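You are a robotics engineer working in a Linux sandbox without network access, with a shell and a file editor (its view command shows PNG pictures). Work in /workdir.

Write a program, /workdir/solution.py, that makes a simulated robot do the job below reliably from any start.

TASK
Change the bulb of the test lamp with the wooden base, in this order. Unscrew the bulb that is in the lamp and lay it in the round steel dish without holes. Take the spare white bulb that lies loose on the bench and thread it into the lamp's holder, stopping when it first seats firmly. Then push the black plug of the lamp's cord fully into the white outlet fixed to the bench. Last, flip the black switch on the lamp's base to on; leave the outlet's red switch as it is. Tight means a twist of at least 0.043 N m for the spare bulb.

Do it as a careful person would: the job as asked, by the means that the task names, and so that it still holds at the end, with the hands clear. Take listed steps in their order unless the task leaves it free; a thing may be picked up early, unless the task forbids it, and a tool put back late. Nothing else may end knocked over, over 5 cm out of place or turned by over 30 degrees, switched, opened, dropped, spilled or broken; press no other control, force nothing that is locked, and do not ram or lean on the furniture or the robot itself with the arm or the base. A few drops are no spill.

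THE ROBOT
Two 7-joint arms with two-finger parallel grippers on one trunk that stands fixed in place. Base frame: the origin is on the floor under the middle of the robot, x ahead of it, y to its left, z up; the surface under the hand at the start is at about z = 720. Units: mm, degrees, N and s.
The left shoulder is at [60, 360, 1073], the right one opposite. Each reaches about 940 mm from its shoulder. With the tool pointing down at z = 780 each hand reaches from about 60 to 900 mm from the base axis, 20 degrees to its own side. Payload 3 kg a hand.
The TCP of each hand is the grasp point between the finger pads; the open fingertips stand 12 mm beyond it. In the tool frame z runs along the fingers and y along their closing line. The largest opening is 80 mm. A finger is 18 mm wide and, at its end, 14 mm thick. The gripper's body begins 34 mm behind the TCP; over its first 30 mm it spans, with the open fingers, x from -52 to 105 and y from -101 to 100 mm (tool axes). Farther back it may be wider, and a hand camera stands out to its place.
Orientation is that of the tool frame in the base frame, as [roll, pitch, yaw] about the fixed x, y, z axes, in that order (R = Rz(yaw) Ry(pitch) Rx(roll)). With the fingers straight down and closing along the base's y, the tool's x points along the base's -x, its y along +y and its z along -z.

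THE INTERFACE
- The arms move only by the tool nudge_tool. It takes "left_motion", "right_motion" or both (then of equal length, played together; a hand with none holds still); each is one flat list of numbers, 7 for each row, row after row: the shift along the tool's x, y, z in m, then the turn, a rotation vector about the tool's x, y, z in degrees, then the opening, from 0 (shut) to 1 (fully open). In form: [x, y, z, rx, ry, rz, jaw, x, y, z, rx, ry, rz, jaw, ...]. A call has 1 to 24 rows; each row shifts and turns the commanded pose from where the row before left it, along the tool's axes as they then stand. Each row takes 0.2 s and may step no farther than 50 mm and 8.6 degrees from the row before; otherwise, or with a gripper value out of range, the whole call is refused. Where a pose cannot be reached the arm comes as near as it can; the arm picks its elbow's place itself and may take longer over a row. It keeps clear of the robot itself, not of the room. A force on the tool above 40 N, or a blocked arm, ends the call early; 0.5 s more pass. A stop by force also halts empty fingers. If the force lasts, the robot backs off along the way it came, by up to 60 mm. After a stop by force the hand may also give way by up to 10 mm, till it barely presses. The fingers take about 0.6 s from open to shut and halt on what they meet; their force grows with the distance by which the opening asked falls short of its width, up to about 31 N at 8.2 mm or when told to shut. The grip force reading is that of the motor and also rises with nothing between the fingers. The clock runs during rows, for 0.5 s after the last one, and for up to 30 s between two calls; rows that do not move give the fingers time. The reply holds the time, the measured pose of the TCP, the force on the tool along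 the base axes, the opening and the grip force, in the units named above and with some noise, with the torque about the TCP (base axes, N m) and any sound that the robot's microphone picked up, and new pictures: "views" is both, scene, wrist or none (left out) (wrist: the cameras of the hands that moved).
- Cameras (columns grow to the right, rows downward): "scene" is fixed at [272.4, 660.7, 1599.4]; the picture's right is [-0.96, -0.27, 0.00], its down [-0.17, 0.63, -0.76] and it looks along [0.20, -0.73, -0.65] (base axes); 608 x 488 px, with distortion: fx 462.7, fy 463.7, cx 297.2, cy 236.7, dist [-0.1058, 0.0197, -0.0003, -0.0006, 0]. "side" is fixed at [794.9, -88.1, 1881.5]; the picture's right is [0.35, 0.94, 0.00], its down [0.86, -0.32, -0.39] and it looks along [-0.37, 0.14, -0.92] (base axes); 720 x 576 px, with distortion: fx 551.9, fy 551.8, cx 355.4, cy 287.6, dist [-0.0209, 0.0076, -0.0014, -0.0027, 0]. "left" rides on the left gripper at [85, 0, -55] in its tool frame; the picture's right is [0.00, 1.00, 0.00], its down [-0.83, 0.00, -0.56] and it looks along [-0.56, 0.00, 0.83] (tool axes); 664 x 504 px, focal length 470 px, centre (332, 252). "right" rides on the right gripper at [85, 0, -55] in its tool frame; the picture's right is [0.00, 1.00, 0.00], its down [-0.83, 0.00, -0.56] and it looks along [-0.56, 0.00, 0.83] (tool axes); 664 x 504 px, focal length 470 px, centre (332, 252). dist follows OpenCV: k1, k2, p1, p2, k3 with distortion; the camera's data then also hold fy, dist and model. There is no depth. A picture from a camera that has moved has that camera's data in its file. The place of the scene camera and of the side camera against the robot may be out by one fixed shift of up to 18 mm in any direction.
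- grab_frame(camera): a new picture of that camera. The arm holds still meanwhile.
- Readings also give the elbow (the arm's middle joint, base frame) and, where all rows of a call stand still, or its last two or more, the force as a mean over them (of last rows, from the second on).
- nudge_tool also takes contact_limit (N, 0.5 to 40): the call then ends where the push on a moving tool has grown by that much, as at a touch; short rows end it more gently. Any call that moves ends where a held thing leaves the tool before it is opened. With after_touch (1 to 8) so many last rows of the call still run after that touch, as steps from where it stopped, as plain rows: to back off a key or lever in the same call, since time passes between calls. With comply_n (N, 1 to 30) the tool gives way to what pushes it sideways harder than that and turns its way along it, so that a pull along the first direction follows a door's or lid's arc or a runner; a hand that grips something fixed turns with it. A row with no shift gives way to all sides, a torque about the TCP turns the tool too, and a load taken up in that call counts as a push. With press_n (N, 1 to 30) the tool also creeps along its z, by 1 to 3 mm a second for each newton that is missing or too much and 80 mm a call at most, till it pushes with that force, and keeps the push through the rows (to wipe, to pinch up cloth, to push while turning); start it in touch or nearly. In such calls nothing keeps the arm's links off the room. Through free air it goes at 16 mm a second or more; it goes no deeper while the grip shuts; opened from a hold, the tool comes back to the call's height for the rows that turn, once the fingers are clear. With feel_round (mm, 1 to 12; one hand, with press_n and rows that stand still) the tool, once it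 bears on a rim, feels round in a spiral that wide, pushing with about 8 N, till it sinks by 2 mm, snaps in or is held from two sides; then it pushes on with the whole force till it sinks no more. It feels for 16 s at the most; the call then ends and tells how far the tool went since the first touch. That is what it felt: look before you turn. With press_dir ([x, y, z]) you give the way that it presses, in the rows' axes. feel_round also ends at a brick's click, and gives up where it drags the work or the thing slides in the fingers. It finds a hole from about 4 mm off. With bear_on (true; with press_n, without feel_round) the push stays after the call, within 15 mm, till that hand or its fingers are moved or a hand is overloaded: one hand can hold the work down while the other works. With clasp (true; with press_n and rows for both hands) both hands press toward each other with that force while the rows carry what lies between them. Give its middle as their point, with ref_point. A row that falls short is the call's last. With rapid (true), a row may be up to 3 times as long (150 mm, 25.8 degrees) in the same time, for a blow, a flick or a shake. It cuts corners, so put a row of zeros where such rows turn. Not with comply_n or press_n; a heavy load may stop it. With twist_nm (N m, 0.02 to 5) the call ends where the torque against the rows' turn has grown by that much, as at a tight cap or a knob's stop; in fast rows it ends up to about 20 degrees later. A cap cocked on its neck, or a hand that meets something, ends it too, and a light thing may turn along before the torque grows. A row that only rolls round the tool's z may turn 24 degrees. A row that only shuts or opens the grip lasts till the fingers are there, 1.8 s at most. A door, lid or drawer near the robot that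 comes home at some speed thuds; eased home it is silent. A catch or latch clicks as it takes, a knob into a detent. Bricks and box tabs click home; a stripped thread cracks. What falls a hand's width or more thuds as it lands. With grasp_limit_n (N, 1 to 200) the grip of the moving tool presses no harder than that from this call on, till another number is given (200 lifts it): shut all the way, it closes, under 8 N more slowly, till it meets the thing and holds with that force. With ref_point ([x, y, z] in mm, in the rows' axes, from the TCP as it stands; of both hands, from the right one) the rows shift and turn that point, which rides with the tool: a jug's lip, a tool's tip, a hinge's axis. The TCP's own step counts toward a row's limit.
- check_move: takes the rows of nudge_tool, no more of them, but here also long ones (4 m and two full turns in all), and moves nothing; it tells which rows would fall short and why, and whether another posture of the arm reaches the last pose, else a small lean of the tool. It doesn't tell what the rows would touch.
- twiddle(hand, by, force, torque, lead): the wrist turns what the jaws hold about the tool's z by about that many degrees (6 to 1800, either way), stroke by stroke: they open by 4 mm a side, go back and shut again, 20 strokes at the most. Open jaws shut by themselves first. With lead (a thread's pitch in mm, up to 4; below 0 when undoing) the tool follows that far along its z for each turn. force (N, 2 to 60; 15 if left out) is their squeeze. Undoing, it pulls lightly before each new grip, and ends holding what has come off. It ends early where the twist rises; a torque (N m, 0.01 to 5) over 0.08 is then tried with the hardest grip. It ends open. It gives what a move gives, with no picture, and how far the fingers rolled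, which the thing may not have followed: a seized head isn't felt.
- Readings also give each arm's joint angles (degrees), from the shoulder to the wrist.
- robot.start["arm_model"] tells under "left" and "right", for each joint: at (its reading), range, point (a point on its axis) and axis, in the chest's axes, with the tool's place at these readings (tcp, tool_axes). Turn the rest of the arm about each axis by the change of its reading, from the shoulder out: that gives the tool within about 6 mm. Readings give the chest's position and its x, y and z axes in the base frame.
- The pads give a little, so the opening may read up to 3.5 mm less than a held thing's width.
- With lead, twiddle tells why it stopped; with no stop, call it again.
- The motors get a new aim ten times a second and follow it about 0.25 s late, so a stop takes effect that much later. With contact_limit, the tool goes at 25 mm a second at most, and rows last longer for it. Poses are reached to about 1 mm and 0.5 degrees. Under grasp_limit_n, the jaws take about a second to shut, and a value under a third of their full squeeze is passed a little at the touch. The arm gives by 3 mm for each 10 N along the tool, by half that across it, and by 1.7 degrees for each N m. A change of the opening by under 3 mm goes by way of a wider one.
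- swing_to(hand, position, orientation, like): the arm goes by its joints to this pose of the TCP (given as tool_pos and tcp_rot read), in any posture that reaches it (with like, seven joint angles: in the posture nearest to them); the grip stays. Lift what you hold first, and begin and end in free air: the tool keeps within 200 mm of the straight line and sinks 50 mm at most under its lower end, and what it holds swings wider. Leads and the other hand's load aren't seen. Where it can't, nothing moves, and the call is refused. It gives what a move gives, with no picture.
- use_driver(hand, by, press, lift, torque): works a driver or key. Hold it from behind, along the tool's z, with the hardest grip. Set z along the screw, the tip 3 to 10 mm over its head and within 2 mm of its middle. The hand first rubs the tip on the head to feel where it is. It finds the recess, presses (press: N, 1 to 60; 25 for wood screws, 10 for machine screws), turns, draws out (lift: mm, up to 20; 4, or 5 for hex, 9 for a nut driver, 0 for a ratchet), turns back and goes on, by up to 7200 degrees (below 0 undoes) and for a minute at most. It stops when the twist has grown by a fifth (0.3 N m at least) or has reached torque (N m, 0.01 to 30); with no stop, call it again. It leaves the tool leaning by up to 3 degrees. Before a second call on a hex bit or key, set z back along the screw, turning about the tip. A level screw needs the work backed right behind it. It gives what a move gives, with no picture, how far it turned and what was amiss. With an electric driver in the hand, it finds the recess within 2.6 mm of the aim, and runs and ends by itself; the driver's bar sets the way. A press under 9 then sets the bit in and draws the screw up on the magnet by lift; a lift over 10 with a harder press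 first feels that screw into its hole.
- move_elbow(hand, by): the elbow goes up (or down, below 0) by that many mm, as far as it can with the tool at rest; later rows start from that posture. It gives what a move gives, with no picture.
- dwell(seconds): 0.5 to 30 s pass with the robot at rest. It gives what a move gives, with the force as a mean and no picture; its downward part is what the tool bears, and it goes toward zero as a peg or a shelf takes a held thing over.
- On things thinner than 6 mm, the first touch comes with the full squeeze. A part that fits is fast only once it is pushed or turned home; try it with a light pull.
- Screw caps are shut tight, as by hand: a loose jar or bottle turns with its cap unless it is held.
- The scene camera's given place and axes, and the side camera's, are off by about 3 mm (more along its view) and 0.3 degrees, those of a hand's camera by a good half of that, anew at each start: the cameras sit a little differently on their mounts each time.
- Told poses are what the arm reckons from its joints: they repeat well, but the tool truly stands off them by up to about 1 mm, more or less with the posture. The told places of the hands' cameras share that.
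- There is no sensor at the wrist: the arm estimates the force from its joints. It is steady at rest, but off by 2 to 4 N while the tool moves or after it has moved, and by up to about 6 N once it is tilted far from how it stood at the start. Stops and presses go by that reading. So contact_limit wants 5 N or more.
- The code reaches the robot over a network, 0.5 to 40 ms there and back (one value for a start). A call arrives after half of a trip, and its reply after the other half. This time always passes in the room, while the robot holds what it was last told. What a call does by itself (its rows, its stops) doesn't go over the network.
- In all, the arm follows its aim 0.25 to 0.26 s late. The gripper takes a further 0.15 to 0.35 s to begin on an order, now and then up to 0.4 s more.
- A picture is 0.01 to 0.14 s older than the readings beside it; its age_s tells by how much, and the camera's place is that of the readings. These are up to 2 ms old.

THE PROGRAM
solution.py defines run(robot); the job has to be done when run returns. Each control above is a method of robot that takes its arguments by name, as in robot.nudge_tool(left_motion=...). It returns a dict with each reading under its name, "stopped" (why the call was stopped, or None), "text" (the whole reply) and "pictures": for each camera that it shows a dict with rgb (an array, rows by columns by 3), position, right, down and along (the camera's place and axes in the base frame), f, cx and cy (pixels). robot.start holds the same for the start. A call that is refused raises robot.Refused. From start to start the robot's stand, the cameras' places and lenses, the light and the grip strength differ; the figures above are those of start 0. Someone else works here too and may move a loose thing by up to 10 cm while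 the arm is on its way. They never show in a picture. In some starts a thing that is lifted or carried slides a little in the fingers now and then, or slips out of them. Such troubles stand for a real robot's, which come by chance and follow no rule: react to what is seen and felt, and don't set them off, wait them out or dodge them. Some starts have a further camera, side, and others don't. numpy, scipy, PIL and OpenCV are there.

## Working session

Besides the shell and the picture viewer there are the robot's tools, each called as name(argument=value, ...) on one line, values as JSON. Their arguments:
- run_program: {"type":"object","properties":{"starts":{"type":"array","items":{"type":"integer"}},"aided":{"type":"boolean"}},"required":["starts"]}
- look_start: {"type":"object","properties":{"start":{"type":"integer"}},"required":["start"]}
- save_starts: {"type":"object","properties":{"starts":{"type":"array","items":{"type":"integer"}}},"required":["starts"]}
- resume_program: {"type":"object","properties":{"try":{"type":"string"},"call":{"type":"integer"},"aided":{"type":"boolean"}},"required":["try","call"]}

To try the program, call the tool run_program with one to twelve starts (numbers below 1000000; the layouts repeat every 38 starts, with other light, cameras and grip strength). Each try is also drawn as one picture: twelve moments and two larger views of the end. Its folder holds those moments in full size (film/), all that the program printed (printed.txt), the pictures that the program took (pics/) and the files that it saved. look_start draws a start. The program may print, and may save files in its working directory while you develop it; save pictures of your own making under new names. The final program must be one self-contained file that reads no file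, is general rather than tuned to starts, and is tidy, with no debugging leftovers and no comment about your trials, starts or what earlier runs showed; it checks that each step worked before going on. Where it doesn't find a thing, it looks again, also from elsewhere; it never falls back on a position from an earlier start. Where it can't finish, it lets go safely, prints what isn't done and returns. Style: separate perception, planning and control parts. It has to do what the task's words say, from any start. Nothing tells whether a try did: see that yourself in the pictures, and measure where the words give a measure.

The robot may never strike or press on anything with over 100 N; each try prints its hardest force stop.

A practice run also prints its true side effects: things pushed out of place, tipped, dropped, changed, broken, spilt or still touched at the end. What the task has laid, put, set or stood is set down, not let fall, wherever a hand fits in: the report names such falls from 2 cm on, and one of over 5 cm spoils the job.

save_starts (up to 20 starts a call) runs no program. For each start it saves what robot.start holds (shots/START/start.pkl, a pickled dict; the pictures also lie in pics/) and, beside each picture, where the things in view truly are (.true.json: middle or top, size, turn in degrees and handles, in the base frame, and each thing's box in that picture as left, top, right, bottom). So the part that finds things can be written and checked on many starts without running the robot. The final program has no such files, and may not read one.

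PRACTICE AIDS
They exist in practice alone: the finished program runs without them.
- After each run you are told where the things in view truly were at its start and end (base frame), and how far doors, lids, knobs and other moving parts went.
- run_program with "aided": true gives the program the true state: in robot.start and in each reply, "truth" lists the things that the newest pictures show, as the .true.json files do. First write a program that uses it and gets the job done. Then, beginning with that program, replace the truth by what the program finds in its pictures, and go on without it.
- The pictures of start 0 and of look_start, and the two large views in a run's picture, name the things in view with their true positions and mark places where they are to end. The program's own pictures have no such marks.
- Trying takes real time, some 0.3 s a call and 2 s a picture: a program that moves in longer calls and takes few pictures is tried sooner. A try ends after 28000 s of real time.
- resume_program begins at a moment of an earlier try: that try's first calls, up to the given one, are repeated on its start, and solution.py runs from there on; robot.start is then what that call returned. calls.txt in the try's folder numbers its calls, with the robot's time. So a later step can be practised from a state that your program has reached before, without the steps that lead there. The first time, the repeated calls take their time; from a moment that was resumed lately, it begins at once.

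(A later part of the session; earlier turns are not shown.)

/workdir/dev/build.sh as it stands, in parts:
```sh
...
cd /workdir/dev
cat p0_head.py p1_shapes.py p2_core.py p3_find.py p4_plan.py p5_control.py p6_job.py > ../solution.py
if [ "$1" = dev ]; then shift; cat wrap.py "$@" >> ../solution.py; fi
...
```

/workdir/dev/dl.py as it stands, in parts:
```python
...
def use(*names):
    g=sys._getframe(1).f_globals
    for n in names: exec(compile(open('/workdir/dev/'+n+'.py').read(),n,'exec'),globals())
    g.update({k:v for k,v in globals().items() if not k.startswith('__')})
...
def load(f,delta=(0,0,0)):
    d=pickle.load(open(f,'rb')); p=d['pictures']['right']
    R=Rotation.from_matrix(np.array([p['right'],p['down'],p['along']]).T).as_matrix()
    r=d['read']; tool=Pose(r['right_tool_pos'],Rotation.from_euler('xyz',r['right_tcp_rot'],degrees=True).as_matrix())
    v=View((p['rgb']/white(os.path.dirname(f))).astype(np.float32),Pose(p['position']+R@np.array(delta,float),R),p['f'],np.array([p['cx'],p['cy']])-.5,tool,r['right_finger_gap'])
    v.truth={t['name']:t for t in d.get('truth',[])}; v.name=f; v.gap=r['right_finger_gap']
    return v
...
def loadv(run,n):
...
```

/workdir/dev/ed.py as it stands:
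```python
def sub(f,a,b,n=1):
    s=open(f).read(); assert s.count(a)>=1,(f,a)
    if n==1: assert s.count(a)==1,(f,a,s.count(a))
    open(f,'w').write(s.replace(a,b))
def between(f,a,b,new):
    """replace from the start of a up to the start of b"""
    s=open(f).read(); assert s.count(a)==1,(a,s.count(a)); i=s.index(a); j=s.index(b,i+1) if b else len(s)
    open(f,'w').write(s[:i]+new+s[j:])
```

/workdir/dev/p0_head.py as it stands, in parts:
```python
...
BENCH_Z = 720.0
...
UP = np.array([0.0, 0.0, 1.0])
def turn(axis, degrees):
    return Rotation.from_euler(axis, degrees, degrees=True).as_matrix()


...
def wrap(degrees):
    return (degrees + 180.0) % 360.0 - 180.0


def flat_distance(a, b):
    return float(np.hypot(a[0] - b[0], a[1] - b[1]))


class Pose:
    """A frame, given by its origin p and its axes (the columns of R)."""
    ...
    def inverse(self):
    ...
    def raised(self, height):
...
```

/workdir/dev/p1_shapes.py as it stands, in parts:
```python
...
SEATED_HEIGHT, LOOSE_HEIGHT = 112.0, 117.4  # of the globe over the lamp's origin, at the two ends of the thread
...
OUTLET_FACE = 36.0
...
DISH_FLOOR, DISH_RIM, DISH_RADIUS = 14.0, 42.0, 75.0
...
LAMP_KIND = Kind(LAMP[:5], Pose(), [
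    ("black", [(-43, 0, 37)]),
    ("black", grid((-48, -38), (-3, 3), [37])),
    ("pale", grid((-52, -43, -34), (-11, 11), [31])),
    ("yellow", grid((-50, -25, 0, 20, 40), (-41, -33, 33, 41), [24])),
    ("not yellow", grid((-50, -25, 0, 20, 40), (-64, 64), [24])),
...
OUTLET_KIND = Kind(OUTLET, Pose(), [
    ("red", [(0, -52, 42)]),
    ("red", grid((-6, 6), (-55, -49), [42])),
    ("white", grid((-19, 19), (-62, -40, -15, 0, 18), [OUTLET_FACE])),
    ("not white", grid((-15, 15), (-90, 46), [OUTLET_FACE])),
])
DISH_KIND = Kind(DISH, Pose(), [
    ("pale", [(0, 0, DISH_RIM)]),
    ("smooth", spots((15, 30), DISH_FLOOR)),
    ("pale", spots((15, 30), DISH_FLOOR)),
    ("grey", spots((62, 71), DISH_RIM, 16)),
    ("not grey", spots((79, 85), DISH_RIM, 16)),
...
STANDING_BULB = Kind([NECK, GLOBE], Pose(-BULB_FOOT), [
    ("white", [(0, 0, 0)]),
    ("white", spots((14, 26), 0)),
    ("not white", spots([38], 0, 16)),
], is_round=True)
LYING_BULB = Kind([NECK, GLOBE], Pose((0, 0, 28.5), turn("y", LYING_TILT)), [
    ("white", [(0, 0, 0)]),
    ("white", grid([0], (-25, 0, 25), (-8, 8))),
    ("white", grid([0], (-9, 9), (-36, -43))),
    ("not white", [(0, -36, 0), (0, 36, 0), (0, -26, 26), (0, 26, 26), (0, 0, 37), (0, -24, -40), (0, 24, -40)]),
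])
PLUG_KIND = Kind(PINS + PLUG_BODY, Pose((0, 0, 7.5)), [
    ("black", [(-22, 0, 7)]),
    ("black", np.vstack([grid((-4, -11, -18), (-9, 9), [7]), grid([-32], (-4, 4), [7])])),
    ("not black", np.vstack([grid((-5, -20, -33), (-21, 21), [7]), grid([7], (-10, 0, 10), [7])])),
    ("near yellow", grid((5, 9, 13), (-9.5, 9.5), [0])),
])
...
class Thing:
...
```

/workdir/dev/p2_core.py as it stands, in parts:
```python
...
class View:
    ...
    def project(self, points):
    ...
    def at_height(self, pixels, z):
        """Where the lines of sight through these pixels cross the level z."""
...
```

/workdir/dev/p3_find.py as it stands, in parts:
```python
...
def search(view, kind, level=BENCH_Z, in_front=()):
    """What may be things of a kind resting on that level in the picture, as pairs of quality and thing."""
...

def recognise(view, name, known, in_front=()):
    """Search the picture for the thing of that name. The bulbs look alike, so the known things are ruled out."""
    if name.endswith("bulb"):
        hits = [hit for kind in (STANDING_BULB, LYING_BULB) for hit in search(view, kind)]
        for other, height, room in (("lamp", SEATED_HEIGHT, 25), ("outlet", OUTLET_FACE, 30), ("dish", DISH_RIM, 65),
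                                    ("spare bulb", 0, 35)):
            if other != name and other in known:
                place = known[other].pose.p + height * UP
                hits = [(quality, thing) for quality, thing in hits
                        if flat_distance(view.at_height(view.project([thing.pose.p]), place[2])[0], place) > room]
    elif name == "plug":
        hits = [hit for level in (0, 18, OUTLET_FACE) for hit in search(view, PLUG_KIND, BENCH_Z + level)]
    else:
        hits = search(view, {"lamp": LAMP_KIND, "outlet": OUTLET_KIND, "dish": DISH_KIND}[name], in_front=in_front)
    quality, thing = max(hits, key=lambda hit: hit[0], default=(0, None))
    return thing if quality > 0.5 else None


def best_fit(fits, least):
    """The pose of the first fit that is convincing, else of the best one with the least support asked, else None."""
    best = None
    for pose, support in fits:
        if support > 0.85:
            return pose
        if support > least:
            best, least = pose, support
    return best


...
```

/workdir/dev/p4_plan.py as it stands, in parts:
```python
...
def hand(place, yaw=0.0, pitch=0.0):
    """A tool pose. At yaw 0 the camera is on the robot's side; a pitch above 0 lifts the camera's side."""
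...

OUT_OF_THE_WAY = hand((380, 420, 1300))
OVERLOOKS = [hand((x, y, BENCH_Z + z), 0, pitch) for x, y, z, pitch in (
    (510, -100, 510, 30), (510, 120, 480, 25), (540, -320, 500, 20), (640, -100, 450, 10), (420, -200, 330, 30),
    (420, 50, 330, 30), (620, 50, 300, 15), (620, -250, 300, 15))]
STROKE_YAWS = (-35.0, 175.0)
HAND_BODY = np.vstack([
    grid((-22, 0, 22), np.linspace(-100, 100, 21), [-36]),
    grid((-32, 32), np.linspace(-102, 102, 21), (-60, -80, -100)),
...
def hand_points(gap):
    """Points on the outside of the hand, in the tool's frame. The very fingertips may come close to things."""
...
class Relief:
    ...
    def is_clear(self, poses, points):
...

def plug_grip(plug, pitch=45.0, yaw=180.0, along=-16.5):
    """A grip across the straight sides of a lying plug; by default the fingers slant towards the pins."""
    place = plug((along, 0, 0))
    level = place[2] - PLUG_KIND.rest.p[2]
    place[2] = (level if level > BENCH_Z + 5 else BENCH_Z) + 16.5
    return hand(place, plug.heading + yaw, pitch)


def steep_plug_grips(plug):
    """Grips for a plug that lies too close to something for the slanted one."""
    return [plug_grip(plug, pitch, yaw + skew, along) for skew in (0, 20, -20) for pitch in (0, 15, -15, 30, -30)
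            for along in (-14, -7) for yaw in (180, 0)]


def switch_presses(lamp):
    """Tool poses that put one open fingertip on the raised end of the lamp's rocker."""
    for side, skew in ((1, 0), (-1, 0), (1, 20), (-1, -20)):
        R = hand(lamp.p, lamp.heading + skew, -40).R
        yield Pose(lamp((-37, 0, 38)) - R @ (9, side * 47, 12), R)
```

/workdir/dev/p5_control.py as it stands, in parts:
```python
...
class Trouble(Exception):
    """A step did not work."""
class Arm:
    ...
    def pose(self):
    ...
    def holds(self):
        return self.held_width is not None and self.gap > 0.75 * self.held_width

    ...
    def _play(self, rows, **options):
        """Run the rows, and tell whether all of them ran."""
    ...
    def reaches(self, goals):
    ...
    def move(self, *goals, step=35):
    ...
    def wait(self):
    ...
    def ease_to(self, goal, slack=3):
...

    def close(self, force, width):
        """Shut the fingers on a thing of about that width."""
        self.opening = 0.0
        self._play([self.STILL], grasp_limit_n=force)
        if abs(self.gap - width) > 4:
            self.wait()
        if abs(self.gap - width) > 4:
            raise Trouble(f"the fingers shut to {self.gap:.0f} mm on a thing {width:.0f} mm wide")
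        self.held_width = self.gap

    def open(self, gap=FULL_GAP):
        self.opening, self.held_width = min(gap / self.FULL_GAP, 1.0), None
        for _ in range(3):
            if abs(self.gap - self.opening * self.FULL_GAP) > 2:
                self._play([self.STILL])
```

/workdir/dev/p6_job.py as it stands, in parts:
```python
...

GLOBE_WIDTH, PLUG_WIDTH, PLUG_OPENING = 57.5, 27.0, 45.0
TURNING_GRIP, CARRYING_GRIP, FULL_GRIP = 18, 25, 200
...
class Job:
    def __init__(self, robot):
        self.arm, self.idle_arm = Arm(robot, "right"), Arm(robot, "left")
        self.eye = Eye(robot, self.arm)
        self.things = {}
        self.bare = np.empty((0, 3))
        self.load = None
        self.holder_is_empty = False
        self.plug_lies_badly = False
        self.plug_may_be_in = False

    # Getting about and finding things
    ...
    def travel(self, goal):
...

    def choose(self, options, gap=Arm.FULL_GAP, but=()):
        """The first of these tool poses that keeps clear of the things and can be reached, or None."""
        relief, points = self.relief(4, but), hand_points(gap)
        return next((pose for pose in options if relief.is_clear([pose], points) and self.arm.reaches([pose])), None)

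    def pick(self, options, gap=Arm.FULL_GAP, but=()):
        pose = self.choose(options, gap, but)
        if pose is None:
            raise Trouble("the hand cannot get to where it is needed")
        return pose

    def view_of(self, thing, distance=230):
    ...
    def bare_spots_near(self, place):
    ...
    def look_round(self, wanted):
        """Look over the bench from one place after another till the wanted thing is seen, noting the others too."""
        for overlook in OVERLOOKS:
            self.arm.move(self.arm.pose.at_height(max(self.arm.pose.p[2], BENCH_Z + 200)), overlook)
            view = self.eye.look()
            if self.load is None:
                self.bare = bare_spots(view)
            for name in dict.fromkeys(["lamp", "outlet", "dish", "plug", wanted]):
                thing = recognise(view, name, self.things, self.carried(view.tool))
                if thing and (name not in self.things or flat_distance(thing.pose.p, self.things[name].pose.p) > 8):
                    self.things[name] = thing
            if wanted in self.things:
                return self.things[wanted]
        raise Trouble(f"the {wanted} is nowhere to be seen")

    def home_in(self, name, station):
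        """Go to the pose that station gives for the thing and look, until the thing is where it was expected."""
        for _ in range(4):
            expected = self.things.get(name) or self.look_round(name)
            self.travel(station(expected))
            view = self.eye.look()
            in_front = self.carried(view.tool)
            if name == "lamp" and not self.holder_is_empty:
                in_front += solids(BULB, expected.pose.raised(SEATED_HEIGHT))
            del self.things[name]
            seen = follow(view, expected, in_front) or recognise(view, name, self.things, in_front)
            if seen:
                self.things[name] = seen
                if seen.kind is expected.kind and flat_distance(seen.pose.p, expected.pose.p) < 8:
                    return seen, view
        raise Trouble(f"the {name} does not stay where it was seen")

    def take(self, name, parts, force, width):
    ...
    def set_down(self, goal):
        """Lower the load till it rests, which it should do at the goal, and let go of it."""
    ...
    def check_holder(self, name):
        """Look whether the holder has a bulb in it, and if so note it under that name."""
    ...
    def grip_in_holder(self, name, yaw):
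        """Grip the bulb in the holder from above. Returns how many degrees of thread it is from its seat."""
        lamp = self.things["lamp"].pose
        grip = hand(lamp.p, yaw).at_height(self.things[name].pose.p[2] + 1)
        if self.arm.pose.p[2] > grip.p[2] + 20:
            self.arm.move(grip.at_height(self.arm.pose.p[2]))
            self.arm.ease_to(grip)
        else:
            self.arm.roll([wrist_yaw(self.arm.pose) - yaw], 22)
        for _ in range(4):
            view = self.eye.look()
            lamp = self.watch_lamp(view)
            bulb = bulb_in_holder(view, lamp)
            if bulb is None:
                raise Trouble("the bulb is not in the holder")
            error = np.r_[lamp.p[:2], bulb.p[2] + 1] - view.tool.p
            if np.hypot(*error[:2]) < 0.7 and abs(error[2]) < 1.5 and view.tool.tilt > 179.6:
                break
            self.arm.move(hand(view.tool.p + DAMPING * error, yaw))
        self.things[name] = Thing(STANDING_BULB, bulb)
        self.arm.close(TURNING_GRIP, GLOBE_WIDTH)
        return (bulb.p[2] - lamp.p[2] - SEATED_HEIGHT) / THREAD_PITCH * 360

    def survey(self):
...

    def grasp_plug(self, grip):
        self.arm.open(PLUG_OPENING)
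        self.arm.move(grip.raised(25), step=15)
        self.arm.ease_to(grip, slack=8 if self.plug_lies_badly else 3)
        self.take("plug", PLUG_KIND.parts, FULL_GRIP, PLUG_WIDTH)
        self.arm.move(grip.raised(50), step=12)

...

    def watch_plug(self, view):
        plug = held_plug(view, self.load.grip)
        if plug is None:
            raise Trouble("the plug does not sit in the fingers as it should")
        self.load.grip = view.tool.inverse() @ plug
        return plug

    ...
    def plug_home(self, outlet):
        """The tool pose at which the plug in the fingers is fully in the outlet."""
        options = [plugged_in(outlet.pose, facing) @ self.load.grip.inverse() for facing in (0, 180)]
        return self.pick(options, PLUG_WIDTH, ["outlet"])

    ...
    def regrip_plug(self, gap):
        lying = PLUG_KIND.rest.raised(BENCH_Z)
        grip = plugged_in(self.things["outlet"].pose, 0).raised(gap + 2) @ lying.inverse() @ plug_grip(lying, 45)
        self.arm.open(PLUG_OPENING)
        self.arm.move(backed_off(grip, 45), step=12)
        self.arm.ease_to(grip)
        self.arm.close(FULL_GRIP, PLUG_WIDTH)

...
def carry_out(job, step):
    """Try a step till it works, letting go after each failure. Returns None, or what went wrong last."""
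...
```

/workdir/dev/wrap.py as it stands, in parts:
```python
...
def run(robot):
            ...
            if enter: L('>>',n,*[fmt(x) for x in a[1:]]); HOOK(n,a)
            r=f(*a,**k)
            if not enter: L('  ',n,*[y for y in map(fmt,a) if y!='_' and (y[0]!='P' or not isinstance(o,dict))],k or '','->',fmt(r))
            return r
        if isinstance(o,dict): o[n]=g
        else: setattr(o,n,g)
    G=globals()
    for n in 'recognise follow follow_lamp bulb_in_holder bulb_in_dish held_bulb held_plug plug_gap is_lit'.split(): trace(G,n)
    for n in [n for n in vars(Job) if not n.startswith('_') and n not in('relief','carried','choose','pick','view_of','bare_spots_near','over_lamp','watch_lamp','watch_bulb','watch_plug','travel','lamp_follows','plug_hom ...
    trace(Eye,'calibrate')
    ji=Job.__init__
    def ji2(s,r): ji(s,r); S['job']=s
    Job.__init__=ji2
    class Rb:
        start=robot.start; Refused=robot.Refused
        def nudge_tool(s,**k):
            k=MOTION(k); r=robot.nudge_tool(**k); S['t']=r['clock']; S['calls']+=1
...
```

View /tmp/m.png

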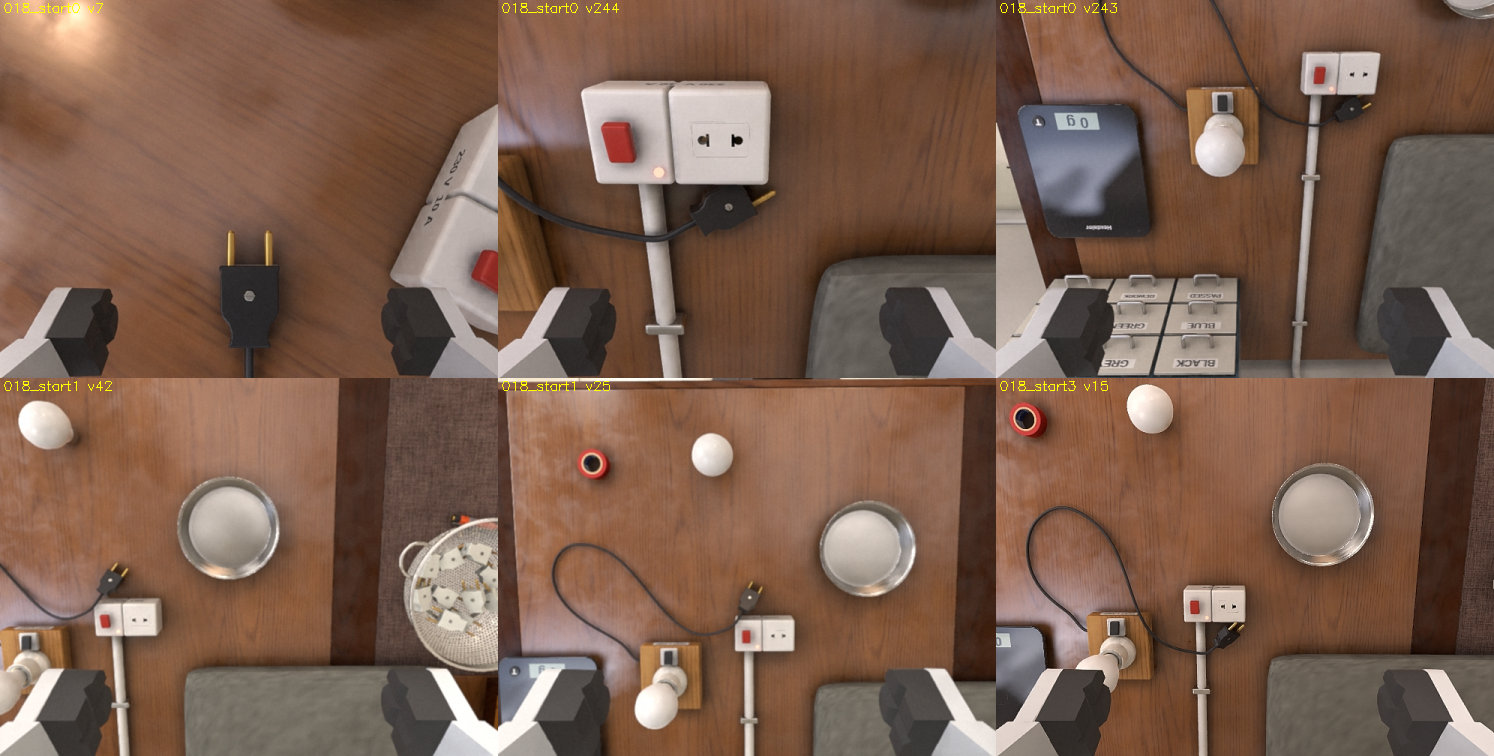

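```bash
cd /workdir/dev && grep -A9 "recognise v15 plug" ../runs/018_start3/log.txt | cut -c1-200; grep -A4 "recognise v42 plug" ../runs/018_start1/log.txt | cut -c1-200; cat > t_pl.py <<'EOF'
from dl import *; use('p0_head','p1_shapes','p2_core','p3_find')
import dl
np.set_printoptions(precision=0,suppress=True,linewidth=200)
if len(sys.argv)>1: dl.resting_play=lambda kind:(6,6,4,float(sys.argv[1]),float(sys.argv[1]),10)
for run,ns in (('018_start0',(8,9,11,14,243,244)),('018_start1',(25,26,27,42)),('018_start3',(8,9,15)),('017_start1',(7,8,9)),('016_start20',(1,79,80))):
    for n in ns:
        v=loadv(run,n); t=v.truth.get('black lamp plug'); c=np.array(t['centre']) if t else np.zeros(3)
        hits=[hit for level in (0, 18, OUTLET_FACE) for hit in search(v, PLUG_KIND, BENCH_Z + level)]
        ok=lambda h:np.linalg.norm(v.project(h[1].pose((-10,0,0)))-v.project(c))<25
        g=max([h for h in hits if ok(h)],key=lambda h:h[0],default=None); b=max([h for h in hits if not ok(h)],key=lambda h:h[0],default=None)
        print(run,n,'camz %.0f'%(v.camera.p[2]-720),c,t and t['tilt'],'good',g and '%.2f %s t%.0f dh%.0f'%(g[0],g[1].pose((-9.6,0,0))-c,g[1].pose.tilt,wrap(g[1].pose.heading-t['yaw']+90)),'bad',b and '%.2f %s'%(b[0],b[1].pose.p))
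EOF
python3 t_pl.py; echo; python3 t_pl.py 8
```

```text
  87.2 c58    recognise v15 plug ()  -> P[663.7  58.1 727.4] h139.9 t0.0
  87.2 c59     chk right hand would fall short: row 1 (row 1: joint 4 at its end (1 is at the shoulder); short by 346.0 mm and 0.0 degrees; no clear posture reaches the last pose 
  87.2 c60     chk right hand would fall short: row 1 (row 1: joint 4 at its end (1 is at the shoulder); short by 350.0 mm and 15.0 degrees; another posture of the arm reaches the
  87.2 c61     chk right hand would fall short: row 1 (row 1: joint 4 at its end (1 is at the shoulder); short by 349.0 mm and 25.0 degrees; another posture of the arm reaches the
  87.2 c62     chk right hand would fall short: row 1 (row 1: joint 4 at its end (1 is at the shoulder); short by 358.0 mm and 40.0 degrees; another posture of the arm reaches the
Setback: the hand cannot get to where it is needed.
  87.2 c62 >> let_go
  87.2 c62 >> plug_in
  87.2 c62 >> pick_up_plug
  87.2 c62 >> shift_plug
 271.3 c193    recognise v42 plug ()  -> P[551.4 -85.4 745.5] h142.9 t0.0
 271.3 c194     chk right hand would fall short: row 1 (row 1: joint 4 at its end (1 is at the shoulder); short by 349.0 mm and 0.0 degrees; another posture of the arm reaches the 
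 271.3 c195     chk right hand would fall short: row 1 (row 1: joint 4 at its end (1 is at the shoulder); short by 351.0 mm and 14.0 degrees; another posture of the arm reaches the
 271.3 c196     chk right hand would fall short: row 1 (row 1: joint 4 at its end (1 is at the shoulder); short by 359.0 mm and 24.0 degrees; another posture of the arm reaches the
 271.3 c197     chk right hand would fall short: row 1 (row 1: joint 4 at its end (1 is at the shoulder); short by 376.0 mm and 38.0 degrees; another posture of the arm reaches the
018_start0 8 camz 601 [668.  55. 729.] 78 good 0.47 [-7. -4. 17.] t0 dh5 bad 0.30 [ 647. -109.  764.]
018_start0 9 camz 568 [668.  55. 729.] 78 good 0.47 [-8.  3. 16.] t0 dh3 bad 0.33 [ 668. -119.  728.]
018_start0 11 camz 519 [668.  55. 729.] 78 good 0.63 [-1.  0. -1.] t0 dh4 bad 0.25 [ 650. -111.  763.]
018_start0 14 camz 566 [668.  55. 729.] 78 good 0.39 [ 4.  4. -1.] t0 dh-30 bad 0.33 [ 669. -120.  728.]
018_start0 243 camz 520 [668.  55. 729.] 78 good 0.62 [ 0.  1. -1.] t0 dh4 bad 0.27 [ 657. -109.  764.]
018_start0 244 camz 216 [668.  55. 729.] 78 good 0.35 [ 2. -2. -1.] t0 dh5 bad 0.12 [677. -89. 728.]
018_start1 25 camz 598 [559. -95. 736.] 59 good 0.49 [-2.  0. 10.] t0 dh-3 bad 0.25 [ 654. -242.  764.]
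018_start1 26 camz 563 [559. -95. 736.] 59 good 0.75 [-1.  4.  9.] t0 dh-10 bad 0.24 [ 672. -262.  727.]
018_start1 27 camz 255 [559. -95. 736.] 59 good 0.24 [-3.  0.  9.] t0 dh-4 bad 0.08 [ 642. -185.  728.]
018_start1 42 camz 563 [559. -95. 736.] 59 good 0.83 [ 0.  4. 10.] t0 dh-10 bad 0.44 [ 654. -213.  745.]
018_start3 8 camz 599 [689.  49. 729.] 78 good 0.90 [ 0.  1. -1.] t0 dh5 bad 0.38 [ 647. -145.  764.]
018_start3 9 camz 216 [689.  49. 729.] 78 good 0.73 [ 2. -1. -1.] t0 dh4 bad 0.10 [700. -72. 727.]
018_start3 15 camz 566 [668.  50. 748.] 100 good 0.52 [  3.   2. -21.] t0 dh-6 bad 0.44 [ 653. -147.  745.]
017_start1 7 camz 601 [711. -64. 731.] 70 good 0.82 [-4.  0. 14.] t0 dh7 bad 0.30 [ 655. -206.  764.]
017_start1 8 camz 234 [711. -64. 731.] 70 good 0.59 [ 2.  1. -3.] t0 dh8 bad 0.14 [ 654. -188.  728.]
017_start1 9 camz 154 [711. -64. 731.] 70 good 0.46 [ 0.  2. -4.] t0 dh-2 bad 0.08 [736.  -6. 745.]
016_start20 1 camz 601 [ 535. -159.  727.] 90 good 0.94 [ 1.  6. 18.] t0 dh2 bad 0.28 [ 656. -203.  764.]
016_start20 79 camz 253 [ 535. -159.  727.] 90 good 0.64 [1. 1. 0.] t0 dh2 bad 0.13 [ 642. -188.  763.]
016_start20 80 camz 183 [ 535. -159.  727.] 90 good 0.77 [ 0.  0. -0.] t0 dh1 bad None

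018_start0 8 camz 601 [668.  55. 729.] 78 good 0.48 [-7. -5. 17.] t5 dh3 bad 0.33 [ 647. -110.  764.]
018_start0 9 camz 568 [668.  55. 729.] 78 good 0.43 [-0. -1. -2.] t8 dh1 bad 0.38 [ 670. -160.  728.]
018_start0 11 camz 519 [668.  55. 729.] 78 good 0.65 [-1. -0.  1.] t10 dh1 bad 0.22 [ 650. -111.  763.]
018_start0 14 camz 566 [668.  55. 729.] 78 good 0.41 [ 4.  4. -0.] t3 dh-28 bad 0.35 [ 651. -152.  745.]
018_start0 243 camz 520 [668.  55. 729.] 78 good 0.64 [0. 0. 0.] t8 dh1 bad 0.25 [ 654. -111.  746.]
018_start0 244 camz 216 [668.  55. 729.] 78 good 0.41 [-0. -1.  1.] t13 dh-1 bad 0.14 [674. -89. 728.]
018_start1 25 camz 598 [559. -95. 736.] 59 good 0.45 [-1.  0. 10.] t5 dh-2 bad 0.30 [ 658. -242.  764.]
018_start1 26 camz 563 [559. -95. 736.] 59 good 0.80 [-1.  4.  9.] t4 dh-10 bad 0.29 [ 672. -263.  728.]
018_start1 27 camz 255 [559. -95. 736.] 59 good 0.25 [  3.  -2. -10.] t11 dh-4 bad 0.10 [ 641. -185.  728.]
018_start1 42 camz 563 [559. -95. 736.] 59 good 0.87 [-0.  4. 10.] t5 dh-9 bad 0.45 [ 654. -213.  745.]
018_start3 8 camz 599 [689.  49. 729.] 78 good 0.92 [-7. -4. 16.] t8 dh1 bad 0.41 [ 652. -146.  746.]
018_start3 9 camz 216 [689.  49. 729.] 78 good 0.82 [ 0. -1.  1.] t11 dh-0 bad 0.12 [676. -75. 743.]
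018_start3 15 camz 566 [668.  50. 748.] 100 good 0.54 [  4.   1. -22.] t3 dh-6 bad 0.43 [ 657. -152.  728.]
017_start1 7 camz 601 [711. -64. 731.] 70 good 0.92 [-4. -0. 15.] t9 dh4 bad 0.32 [ 655. -207.  763.]
017_start1 8 camz 234 [711. -64. 731.] 70 good 0.70 [ 1. -0. -1.] t19 dh-1 bad 0.15 [ 655. -191.  723.]
017_start1 9 camz 154 [711. -64. 731.] 70 good 0.67 [ 0.  2. -4.] t19 dh-0 bad 0.11 [736.  -5. 745.]
016_start20 1 camz 601 [ 535. -159.  727.] 90 good 0.94 [ 1.  6. 19.] t7 dh1 bad 0.37 [ 658. -203.  763.]
016_start20 79 camz 253 [ 535. -159.  727.] 90 good 0.78 [0. 1. 2.] t5 dh-1 bad 0.15 [ 667. -215.  725.]
016_start20 80 camz 183 [ 535. -159.  727.] 90 good 0.75 [0. 1. 1.] t4 dh1 bad None
```

```bash
cd /workdir/dev && grep -m1 -A60 ">> look_round plug" ../runs/018_start0/log.txt | grep "mv move" | cut -c1-90; python3 - <<'EOF'
import pickle
d=pickle.load(open('/workdir/shots/0/start.pkl','rb'))
m=d['arm_model']['right']
print(m if len(str(m))<1500 else str(m)[:1500])
EOF
```

```text
  48.8 c29     mv move  [508.5, -99.0, 1230.0] [-179.9, -29.9, -179.8] F [1.3, 0.2, -0.1] 
  52.2 c31     mv move  [511.2, 111.3, 1200.8] [180.0, -25.2, 179.6] F [0.0, 0.7, 1.5] Tz 
  56.5 c33     mv move  [541.3, -320.5, 1219.3] [179.6, -20.2, -179.8] F [1.6, 1.0, -0.5] 
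  60.4 c35     mv move  [640.2, -99.5, 1169.6] [-179.8, -9.8, -179.8] F [0.6, -0.2, -0.2] 
  64.0 c39     mv move  [643.2, 62.6, 867.2] [-179.7, -9.9, -180.0] F [0.7, -1.8, 1.6] Tz 
  67.4 c41     mv move  [509.7, -100.6, 1229.4] [179.7, -30.0, 179.7] F [0.8, -0.3, 1.8] T
  72.1 c43     mv move  [508.0, 118.8, 1198.8] [-180.0, -24.9, 180.0] F [1.9, 0.3, -0.5] T
  76.1 c45     mv move  [543.1, -319.6, 1221.2] [179.9, -20.3, -179.8] F [1.4, -0.2, -0.6]
  79.7 c47     mv move  [639.6, -100.0, 1169.5] [-179.7, -9.8, -179.9] F [1.6, -0.4, 0.4] 
  83.3 c51     mv move  [644.9, 65.7, 868.6] [179.9, -10.2, 180.0] F [1.2, -1.3, 1.9] Tz -
  86.7 c53     mv move  [508.4, -100.1, 1229.9] [179.7, -29.7, -180.0] F [1.4, 0.4, 0.1] T
  90.5 c55     mv move  [509.2, 119.0, 1197.2] [179.9, -25.2, 180.0] F [1.1, -1.1, 0.9] Tz
{'at': [8.94, -22.73, 7.64, 97.52, 3.11, 105.07, 16.8], 'range': [[-164.0, 164.0], [-99.0, 99.0], [-164.0, 164.0], [6.0, 174.0], [-164.0, 164.0], [-33.0, 179.0], [-209.0, 119.0]], 'point': [[60.0, -360.0, 0.0], [60.0, -360.0, 0.0], [-60.6, -379.0, 291.5], [12.2, -356.4, 323.1], [345.6, -251.3, 502.1], [345.6, -251.3, 502.1], [429.7, -225.8, 394.9]], 'axis': [[0.0, 0.0, 1.0], [-0.1554, 0.9878, 0.0], [-0.3817, -0.0601, 0.9223], [-0.2751, 0.96, -0.0513], [0.9248, 0.2789, 0.2589], [-0.289, 0.9573, 0.0011], [-0.0015, 0.0007, -1.0]], 'slides': [False, False, False, False, False, False, False], 'tcp': [429.6, -225.7, 294.9], 'tool_axes': [[-1.0, 0.0001, 0.0015], [0.0001, 1.0, 0.0007], [-0.0015, 0.0007, -1.0]]}
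```

```bash
cd /workdir/dev && python3 - <<'EOF'
from ed import *
sub('p4_plan.py','(510, 120, 480, 25)','(480, 70, 420, 20)')
sub('p4_plan.py','OUT_OF_THE_WAY = hand((380, 420, 1300))\n','OUT_OF_THE_WAY = hand((380, 420, 1300))\nREADY = hand((480, -150, BENCH_Z + 220))\n')
between('p4_plan.py','def plug_grip','def switch_presses','''def plug_grip(plug, pitch=45.0, yaw=180.0, along=-16.5):
    """A grip across the straight sides of a lying plug; by default the fingers slant towards the pins."""
    level = plug.p[2] - PLUG_KIND.rest.p[2]
    z = (level if level > BENCH_Z + 5 else BENCH_Z) + PLUG_GRIP_HEIGHT
    return hand(plug((along, 0, 0)), plug.heading + yaw, pitch).at_height(z)


def steep_plug_grips(plug):
    """Grips on a plug, or on the root of its cord, where it leans on something or lies close to it."""
    return [plug_grip(plug.raised(-deeper), pitch, yaw + skew, along)
            for along, skew in ((-14, 0), (-7, 0), (-30, 0), (-14, 20), (-14, -20), (-30, 30), (-30, -30), (-50, 0))
            for pitch in (0, 15, -15, 30, -30) for yaw in (180, 0) for deeper in (12, 0)]


''')
sub('p4_plan.py','STROKE_YAWS = (-35.0, 175.0)\n','STROKE_YAWS = (-35.0, 175.0)\nPLUG_GRIP_HEIGHT = 16.5\n')
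between('p3_find.py','def recognise','def best_fit','''def recognise(view, name, known, in_front=(), expected=None):
    """Search the picture for the thing of that name; a poorer likeness will do where it is expected."""
    def lines_up(thing, other, height, room):
        if other is None:
            return False
        place = other.pose.p + height * UP
        return flat_distance(view.at_height(view.project([thing.pose.p]), place[2])[0], place) < room

    if name.endswith("bulb"):
        lookalikes = ("lamp", SEATED_HEIGHT, 25), ("outlet", OUTLET_FACE, 30), ("dish", DISH_RIM, 65), ("spare bulb", 0, 35)
        hits = [(quality, thing) for kind in (STANDING_BULB, LYING_BULB) for quality, thing in search(view, kind)
                if not any(lines_up(thing, known.get(other), *zone) for other, *zone in lookalikes if other != name)]
    elif name == "plug":
        hits = [(quality * (0.6 if lines_up(thing, known.get("lamp"), 24, 80) else 1), thing)
                for level in (0, 18, OUTLET_FACE) for quality, thing in search(view, PLUG_KIND, BENCH_Z + level)]
    else:
        hits = search(view, {"lamp": LAMP_KIND, "outlet": OUTLET_KIND, "dish": DISH_KIND}[name], in_front=in_front)
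    quality, thing = max(hits, key=lambda hit: hit[0], default=(0, None))
    return thing if quality > 0.5 or (quality > 0.2 and lines_up(thing, expected, 0, 20)) else None


''')
sub('p6_job.py','recognise(view, name, self.things, in_front)\n','recognise(view, name, self.things, in_front, expected)\n')
between('p5_control.py','    def close(','    def open(','''    def close(self, force, widths):
        """Shut the fingers on a thing whose width lies between the two given."""
        self.opening = 0.0
        self._play([self.STILL], grasp_limit_n=force)
        if self.gap > widths[1]:
            self.wait()
        if not widths[0] < self.gap < widths[1]:
            raise Trouble(f"the grip went amiss, with the fingers {self.gap:.0f} mm apart")
        self.held_width = self.gap

''')
sub('p5_control.py','0.75 * self.held_width','0.6 * self.held_width')
sub('p6_job.py','GLOBE_WIDTH, PLUG_WIDTH, PLUG_OPENING = 57.5, 27.0, 45.0','GLOBE_WIDTHS, PLUG_WIDTHS, PLUG_OR_CORD_WIDTHS = (53, 62), (23, 31), (2, 40)\nPLUG_OPENING = 45.0')
sub('p6_job.py','GLOBE_WIDTH)','GLOBE_WIDTHS)',0)
sub('p6_job.py','options, PLUG_WIDTH, [','options, self.arm.gap, [')
sub('p6_job.py','self.arm.close(FULL_GRIP, PLUG_WIDTH)','self.arm.close(FULL_GRIP, PLUG_WIDTHS)')
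between('p6_job.py','    def grasp_plug','    def watch_plug','''    def grasp_plug(self, grip, widths, slack):
        self.arm.open(PLUG_OPENING)
        self.arm.move(grip.raised(22 + slack), step=15)
        self.arm.ease_to(grip, slack)
        self.take("plug", PLUG_KIND.parts, FULL_GRIP, widths)
        self.arm.move(grip.raised(47 + slack), step=12)

    def room_for_plug(self, plug, grip):
        """A lie for the plug, before the lamp and the outlet, that suits the slanted grip; and this grip's pose there."""
        relief, points = self.relief(8, ["plug"]), hand_points(PLUG_OPENING)
        middle = (self.things["lamp"].pose((-200, 0, 0)) + self.things["outlet"].pose((-130, -40, 0))) / 2
        for spot in self.bare_spots_near(middle)[:40]:
            for change in (0, 30, -30, 60, -60):
                laid = Pose(spot, turn("z", plug.heading + change)) @ PLUG_KIND.rest
                poses = [(laid @ plug.inverse() @ grip).at_height(BENCH_Z + PLUG_GRIP_HEIGHT), plug_grip(laid)]
                if relief.is_clear(poses, points) and self.arm.reaches(poses):
                    return laid, poses[0]
        raise Trouble("there is no room to lay the plug")

    def shift_plug(self):
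        plug, _ = self.home_in("plug", self.view_of)
        grip = self.pick(steep_plug_grips(plug.pose), PLUG_OPENING, ["plug"])
        laid, goal = self.room_for_plug(plug.pose, grip)
        self.travel(grip.raised(60))
        self.grasp_plug(grip, PLUG_OR_CORD_WIDTHS, slack=16)
        self.travel(goal.raised(60))
        self.set_down(goal)
        self.things["plug"] = Thing(PLUG_KIND, laid)

    def pick_up_plug(self):
        """Take the plug with the slanted grip. If that failed last time, lay it elsewhere first."""
        def grip_on(plug):
            return self.pick([plug_grip(plug.pose)], PLUG_OPENING, ["plug"])

        if self.plug_lies_badly:
            self.shift_plug()
        self.plug_lies_badly = True
        self.home_in("plug", self.view_of)
        plug, _ = self.home_in("plug", lambda plug: grip_on(plug).raised(70))
        self.grasp_plug(grip_on(plug), PLUG_WIDTHS, slack=3)
        self.plug_lies_badly = False

''')
sub('p6_job.py','''        self.load = None
        self.arm.open()

    # The lamp''','''        self.load = None
        self.arm.open()
        self.rise_to(READY)

    # The lamp''')
sub('p6_job.py','''            self.arm.move(self.arm.pose.at_height(max(self.arm.pose.p[2], BENCH_Z + 200)), overlook)
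''','''            self.rise_to(overlook)
''')
sub('p6_job.py','''    def choose(self, options, gap=Arm.FULL_GAP, but=()):
        """The first of these tool poses that keeps clear of the things and can be reached, or None."""
        relief, points = self.relief(4, but), hand_points(gap)
        return next((pose for pose in options if relief.is_clear([pose], points) and self.arm.reaches([pose])), None)

    def pick(self, options, gap=Arm.FULL_GAP, but=()):
        pose = self.choose(options, gap, but)
        if pose is None:
            raise Trouble("the hand cannot get to where it is needed")
        return pose
''','''    def rise_to(self, goal):
        self.arm.move(self.arm.pose.at_height(max(self.arm.pose.p[2], READY.p[2])), goal)

    def pick(self, options, gap=Arm.FULL_GAP, but=()):
        """The first of these tool poses that keeps clear of the things and can be reached."""
        relief, points = self.relief(4, but), hand_points(gap)
        for pose in options:
            if relief.is_clear([pose], points) and self.arm.reaches([pose]):
                return pose
        raise Trouble("the hand cannot get to where it is needed")
''')
sub('wrap.py',"'watch_outlet')","'watch_outlet','rise_to')")
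EOF
cat > x_dropplug.py <<'EOF'
X=dict(arm=None,left=5)
import random
def HOOK(name,args):
    if name=='line_up_with_outlet' and X['left']>0: X['arm']=random.choice([0,0,0,1,2]); X['left']-=1
def MOTION(k):
    if X['arm'] is not None:
        X['arm']-=1
        if X['arm']>=0: return k
        X['arm']=None
        m=np.array(k['right_motion']).reshape(-1,7); n=len(m); i=random.randrange(n//3,min(n+1,18))
        m=np.vstack([m,np.zeros((max(0,i+7-n),7))]); m[i:i+3,6]=0.55
        print('INJECT drop at row',i,'of',n); k=dict(k,right_motion=m.ravel().tolist())
    return k
def MAIN(robot):
    global ATTEMPTS
    ATTEMPTS=14
    job=Job(robot); job.survey(); job.check_holder("old bulb"); print(carry_out(job,job.plug_in))
EOF
./build.sh dev x_dropplug.py
```

```text
1403 solution.py
```

run_program(starts=[0,1,2,3], aided=true)

```text
start 0: the program ran to its end; ended at 379 s after 281 calls; force stops 0; side effects: none; picture: runs/019_start0/film.png
truly, at the start (base frame, mm): test lamp middle [695.0, -130.0, 751.0], turned -90.0 degrees; lamp bulb middle [700.0, -130.0, 812.0], turned -90.0 degrees; parts dish top [480.0, 190.0, 734.0], turned -90.0 degrees; black lamp plug middle [535.0, -59.0, 727.0], turned -150.0 degrees; bench outlet middle [907.0, 19.0, 927.0], turned -90.0 degrees; lamp switch middle [656.0, -130.0, 755.0], turned to -12.0 degrees (shut -12.0, open 12.0)
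truly, at the end (base frame, mm): test lamp middle [695.0, -130.0, 751.0], turned -90.0 degrees; lamp bulb middle [700.0, -130.0, 812.0], turned -90.0 degrees; parts dish top [480.0, 190.0, 734.0], turned -90.0 degrees; black lamp plug middle [620.0, 50.0, 766.0], turned -90.0 degrees; bench outlet middle [907.0, 19.0, 927.0], turned -90.0 degrees; lamp switch middle [656.0, -130.0, 755.0], turned to -12.0 degrees (shut -12.0, open 12.0); outlet switch middle [621.0, -2.0, 759.0], turned to 11.9 degrees (shut -12.0, open 12.0); steel parts dish middle [480.0, 190.0, 741.0], turned -90.0 degrees; lamp cord middle [578.0, -144.0, 746.0]; spare bulb middle [340.0, -50.0, 769.0], turned -90.0 degrees; insulating tape roll middle [340.0, -250.0, 729.0], turned -90.0 degrees; kitchen scale middle [770.0, -340.0, 729.0], turned -90.0 degrees; grey seat cushion middle [922.0, 332.0, 741.0]
truly, parts that move: lamp switch turns from -12 (shut) to 12 (open) degrees: -12 at the start, -12 to -12 on the way, -12 at the end; outlet switch turns from -12 (shut) to 12 (open) degrees: 12 at the start, 11.8 to 12 on the way, 11.9 at the end; kitchen scale tare button slides from 0 (shut) to 2 (open) mm: -0 at the start, -0 to -0 on the way, -0 at the end; black-plug drawer slides from 0 (shut) to 117 (open) mm: 0 at the start, 0 to 0 on the way, 0 at the end; blue-plug drawer slides from 0 (shut) to 117 (open) mm: 0 at the start, 0 to 0 on the way, 0 at the end; passed-goods drawer slides from 0 (shut) to 117 (open) mm: 0 at the start, 0 to 0 on the way, 0 at the end; grey-plug drawer slides from 0 (shut) to 117 (open) mm: 0 at the start, 0 to 0 on the way, 0 at the end; green-plug drawer slides from 0 (shut) to 117 (open) mm: 0 at the start, 0 to 0 on the way, 0 at the end
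INJECT drop at row 7 of 15
Setback: what the hand held has slipped out.
Setback: the hand cannot get to where it is needed.
INJECT drop at row 4 of 12
Setback: what the hand held has slipped out.
Setback: the hand cannot get to where it is needed.
INJECT drop at row 13 of 13
Setback: what the hand held has slipped out.
Setback: the hand cannot get to where it is needed.
INJECT drop at row 11 of 16
Setback: what the hand held has slipped out.
Setback: the hand cannot get to where it is needed.
Setback: the hand cannot get to where it is needed.
INJECT drop at row 7 of 13
Setback: what the hand held has slipped out.
Setback: the hand cannot get to where it is needed.
None
t=379 pics=39 calls=281 mount [ 86.   -0.4 -55.6]

start 1: the program ran to its end; ended at 461 s after 264 calls; force stops 0; side effects: lamp cord is still touched; picture: runs/019_start1/film.png
truly, at the start (base frame, mm): test lamp middle [695.0, -230.0, 751.0], turned -90.0 degrees; lamp bulb middle [700.0, -230.0, 812.0], turned -90.0 degrees; parts dish top [480.0, 90.0, 734.0], turned -90.0 degrees; black lamp plug middle [535.0, -159.0, 727.0], turned -150.0 degrees; bench outlet middle [907.0, -81.0, 927.0], turned -90.0 degrees; lamp switch middle [656.0, -230.0, 755.0], turned to -12.0 degrees (shut -12.0, open 12.0)
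truly, at the end (base frame, mm): test lamp middle [695.0, -230.0, 751.0], turned -90.0 degrees; lamp bulb middle [700.0, -230.0, 812.0], turned -90.0 degrees; parts dish top [480.0, 90.0, 734.0], turned -90.0 degrees; black lamp plug middle [469.0, -186.0, 883.0], turned -47.0 degrees; bench outlet middle [907.0, -81.0, 927.0], turned -90.0 degrees; lamp switch middle [656.0, -230.0, 755.0], turned to -12.0 degrees (shut -12.0, open 12.0); lamp cord middle [500.0, -235.0, 796.0]; spare bulb middle [340.0, -150.0, 769.0], turned -90.0 degrees; outlet switch middle [621.0, -102.0, 759.0], turned to 12.0 degrees (shut -12.0, open 12.0); steel parts dish middle [480.0, 90.0, 741.0], turned -90.0 degrees; insulating tape roll middle [340.0, -350.0, 729.0], turned -90.0 degrees; kitchen scale tare button middle [684.0, -495.0, 739.0], slid to -0.0 (shut 0.0, open 2.0)
truly, parts that move: lamp switch turns from -12 (shut) to 12 (open) degrees: -12 at the start, -12 to -12 on the way, -12 at the end; outlet switch turns from -12 (shut) to 12 (open) degrees: 12 at the start, 12 to 12 on the way, 12 at the end; kitchen scale tare button slides from 0 (shut) to 2 (open) mm: -0 at the start, -0 to -0 on the way, -0 at the end; black-plug drawer slides from 0 (shut) to 117 (open) mm: 0 at the start, 0 to 0 on the way, 0 at the end; blue-plug drawer slides from 0 (shut) to 117 (open) mm: 0 at the start, 0 to 0 on the way, 0 at the end; grey-plug drawer slides from 0 (shut) to 117 (open) mm: 0 at the start, 0 to 0 on the way, 0 at the end; passed-goods drawer slides from 0 (shut) to 117 (open) mm: 0 at the start, 0 to 0 on the way, 0 at the end; green-plug drawer slides from 0 (shut) to 117 (open) mm: 0 at the start, 0 to 0 on the way, 0 at the end
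INJECT drop at row 2 of 4
Setback: what the hand held has slipped out.
Setback: the hand cannot get to where it is needed.
Setback: the plug is nowhere to be seen.
Setback: the plug is nowhere to be seen.
Setback: the plug is nowhere to be seen.
Setback: the plug is nowhere to be seen.
Setback: the plug is nowhere to be seen.
Setback: the plug is nowhere to be seen.
Setback: the plug is nowhere to be seen.
Setback: the plug is nowhere to be seen.
Setback: the plug is nowhere to be seen.
Setback: the plug is nowhere to be seen.
Setback: the plug is nowhere to be seen.
Setback: the plug is nowhere to be seen.
the plug is nowhere to be seen
t=461 pics=108 calls=264 mount [ 85.4   0.6 -53.7]

start 2: the program ran to its end; ended at 326 s after 245 calls; force stops 0; side effects: none; picture: runs/019_start2/film.png
truly, at the start (base frame, mm): test lamp middle [695.0, -180.0, 751.0], turned -90.0 degrees; lamp bulb middle [700.0, -180.0, 812.0], turned -90.0 degrees; parts dish top [480.0, 140.0, 734.0], turned -90.0 degrees; black lamp plug middle [535.0, -109.0, 727.0], turned -150.0 degrees; bench outlet middle [907.0, -31.0, 927.0], turned -90.0 degrees; lamp switch middle [656.0, -180.0, 755.0], turned to -12.0 degrees (shut -12.0, open 12.0)
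truly, at the end (base frame, mm): test lamp middle [695.0, -180.0, 751.0], turned -90.0 degrees; lamp bulb middle [700.0, -180.0, 812.0], turned -90.0 degrees; parts dish top [480.0, 140.0, 734.0], turned -90.0 degrees; black lamp plug middle [620.0, 0.0, 766.0], turned -90.0 degrees; bench outlet middle [907.0, -31.0, 927.0], turned -90.0 degrees; lamp switch middle [656.0, -180.0, 755.0], turned to -12.0 degrees (shut -12.0, open 12.0); outlet switch middle [621.0, -52.0, 759.0], turned to 12.0 degrees (shut -12.0, open 12.0); steel parts dish middle [480.0, 140.0, 741.0], turned -90.0 degrees; lamp cord middle [571.0, -188.0, 743.0]; spare bulb middle [340.0, -100.0, 769.0], turned -90.0 degrees; insulating tape roll middle [339.0, -300.0, 729.0], turned -91.0 degrees; kitchen scale middle [770.0, -390.0, 729.0], turned -90.0 degrees; grey seat cushion middle [922.0, 282.0, 741.0]
truly, parts that move: lamp switch turns from -12 (shut) to 12 (open) degrees: -12 at the start, -12 to -12 on the way, -12 at the end; outlet switch turns from -12 (shut) to 12 (open) degrees: 12 at the start, 12 to 12 on the way, 12 at the end; kitchen scale tare button slides from 0 (shut) to 2 (open) mm: -0 at the start, -0 to -0 on the way, -0 at the end; black-plug drawer slides from 0 (shut) to 117 (open) mm: 0 at the start, 0 to 0 on the way, 0 at the end; blue-plug drawer slides from 0 (shut) to 117 (open) mm: 0 at the start, 0 to 0 on the way, 0 at the end; grey-plug drawer slides from 0 (shut) to 117 (open) mm: 0 at the start, 0 to 0 on the way, 0 at the end; passed-goods drawer slides from 0 (shut) to 117 (open) mm: 0 at the start, 0 to 0 on the way, 0 at the end; green-plug drawer slides from 0 (shut) to 117 (open) mm: 0 at the start, 0 to 0 on the way, 0 at the end
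INJECT drop at row 11 of 15
Setback: what the hand held has slipped out.
Setback: the hand cannot get to where it is needed.
Setback: the hand cannot get to where it is needed.
Setback: the hand cannot get to where it is needed.
INJECT drop at row 14 of 14
Setback: what the hand held has slipped out.
Setback: the hand cannot get to where it is needed.
INJECT drop at row 8 of 16
Setback: what the hand held has slipped out.
Setback: the hand cannot get to where it is needed.
INJECT drop at row 1 of 1
Setback: what the hand held has slipped out.
Setback: the hand cannot get to where it is needed.
INJECT drop at row 4 of 4
Setback while letting go: what the hand held has slipped out.
Setback: what the hand held has slipped out.
None
t=326 pics=38 calls=245 mount [ 86.   -0.1 -55.1]

start 3: the program ran to its end; ended at 357 s after 258 calls; force stops 0; side effects: none; picture: runs/019_start3/film.png
truly, at the start (base frame, mm): test lamp middle [695.0, -130.0, 751.0], turned -90.0 degrees; lamp bulb middle [700.0, -130.0, 812.0], turned -90.0 degrees; parts dish top [480.0, 190.0, 734.0], turned -90.0 degrees; black lamp plug middle [535.0, -59.0, 727.0], turned -150.0 degrees; bench outlet middle [907.0, 19.0, 927.0], turned -90.0 degrees; lamp switch middle [656.0, -130.0, 755.0], turned to -12.0 degrees (shut -12.0, open 12.0)
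truly, at the end (base frame, mm): test lamp middle [695.0, -130.0, 751.0], turned -90.0 degrees; lamp bulb middle [700.0, -130.0, 812.0], turned -90.0 degrees; parts dish top [480.0, 190.0, 734.0], turned -90.0 degrees; black lamp plug middle [620.0, 51.0, 766.0], turned -90.0 degrees; bench outlet middle [907.0, 19.0, 927.0], turned -90.0 degrees; lamp switch middle [656.0, -130.0, 755.0], turned to -12.0 degrees (shut -12.0, open 12.0); outlet switch middle [621.0, -2.0, 759.0], turned to 12.0 degrees (shut -12.0, open 12.0); steel parts dish middle [480.0, 190.0, 741.0], turned -90.0 degrees; lamp cord middle [576.0, -142.0, 744.0]; spare bulb middle [340.0, -50.0, 769.0], turned -90.0 degrees; insulating tape roll middle [338.0, -251.0, 729.0], turned -92.0 degrees; kitchen scale middle [770.0, -340.0, 729.0], turned -90.0 degrees; grey seat cushion middle [922.0, 332.0, 741.0]
truly, parts that move: lamp switch turns from -12 (shut) to 12 (open) degrees: -12 at the start, -12 to -12 on the way, -12 at the end; outlet switch turns from -12 (shut) to 12 (open) degrees: 12 at the start, 12 to 12 on the way, 12 at the end; kitchen scale tare button slides from 0 (shut) to 2 (open) mm: -0 at the start, -0 to -0 on the way, -0 at the end; black-plug drawer slides from 0 (shut) to 117 (open) mm: 0 at the start, 0 to 0 on the way, 0 at the end; blue-plug drawer slides from 0 (shut) to 117 (open) mm: 0 at the start, 0 to 0 on the way, 0 at the end; grey-plug drawer slides from 0 (shut) to 117 (open) mm: 0 at the start, 0 to 0 on the way, 0 at the end; passed-goods drawer slides from 0 (shut) to 117 (open) mm: 0 at the start, 0 to 0 on the way, 0 at the end; green-plug drawer slides from 0 (shut) to 117 (open) mm: 0 at the start, 0 to 0 on the way, 0 at the end
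INJECT drop at row 7 of 15
Setback: what the hand held has slipped out.
Setback: the hand cannot get to where it is needed.
INJECT drop at row 1 of 1
Setback: what the hand held has slipped out.
Setback: the hand cannot get to where it is needed.
INJECT drop at row 11 of 14
Setback: what the hand held has slipped out.
Setback: the hand cannot get to where it is needed.
INJECT drop at row 6 of 15
Setback: what the hand held has slipped out.
Setback: the hand cannot get to where it is needed.
INJECT drop at row 4 of 14
Setback: what the hand held has slipped out.
Setback: the hand cannot get to where it is needed.
None
t=357 pics=39 calls=258 mount [ 85.2   0.2 -54. ]
```

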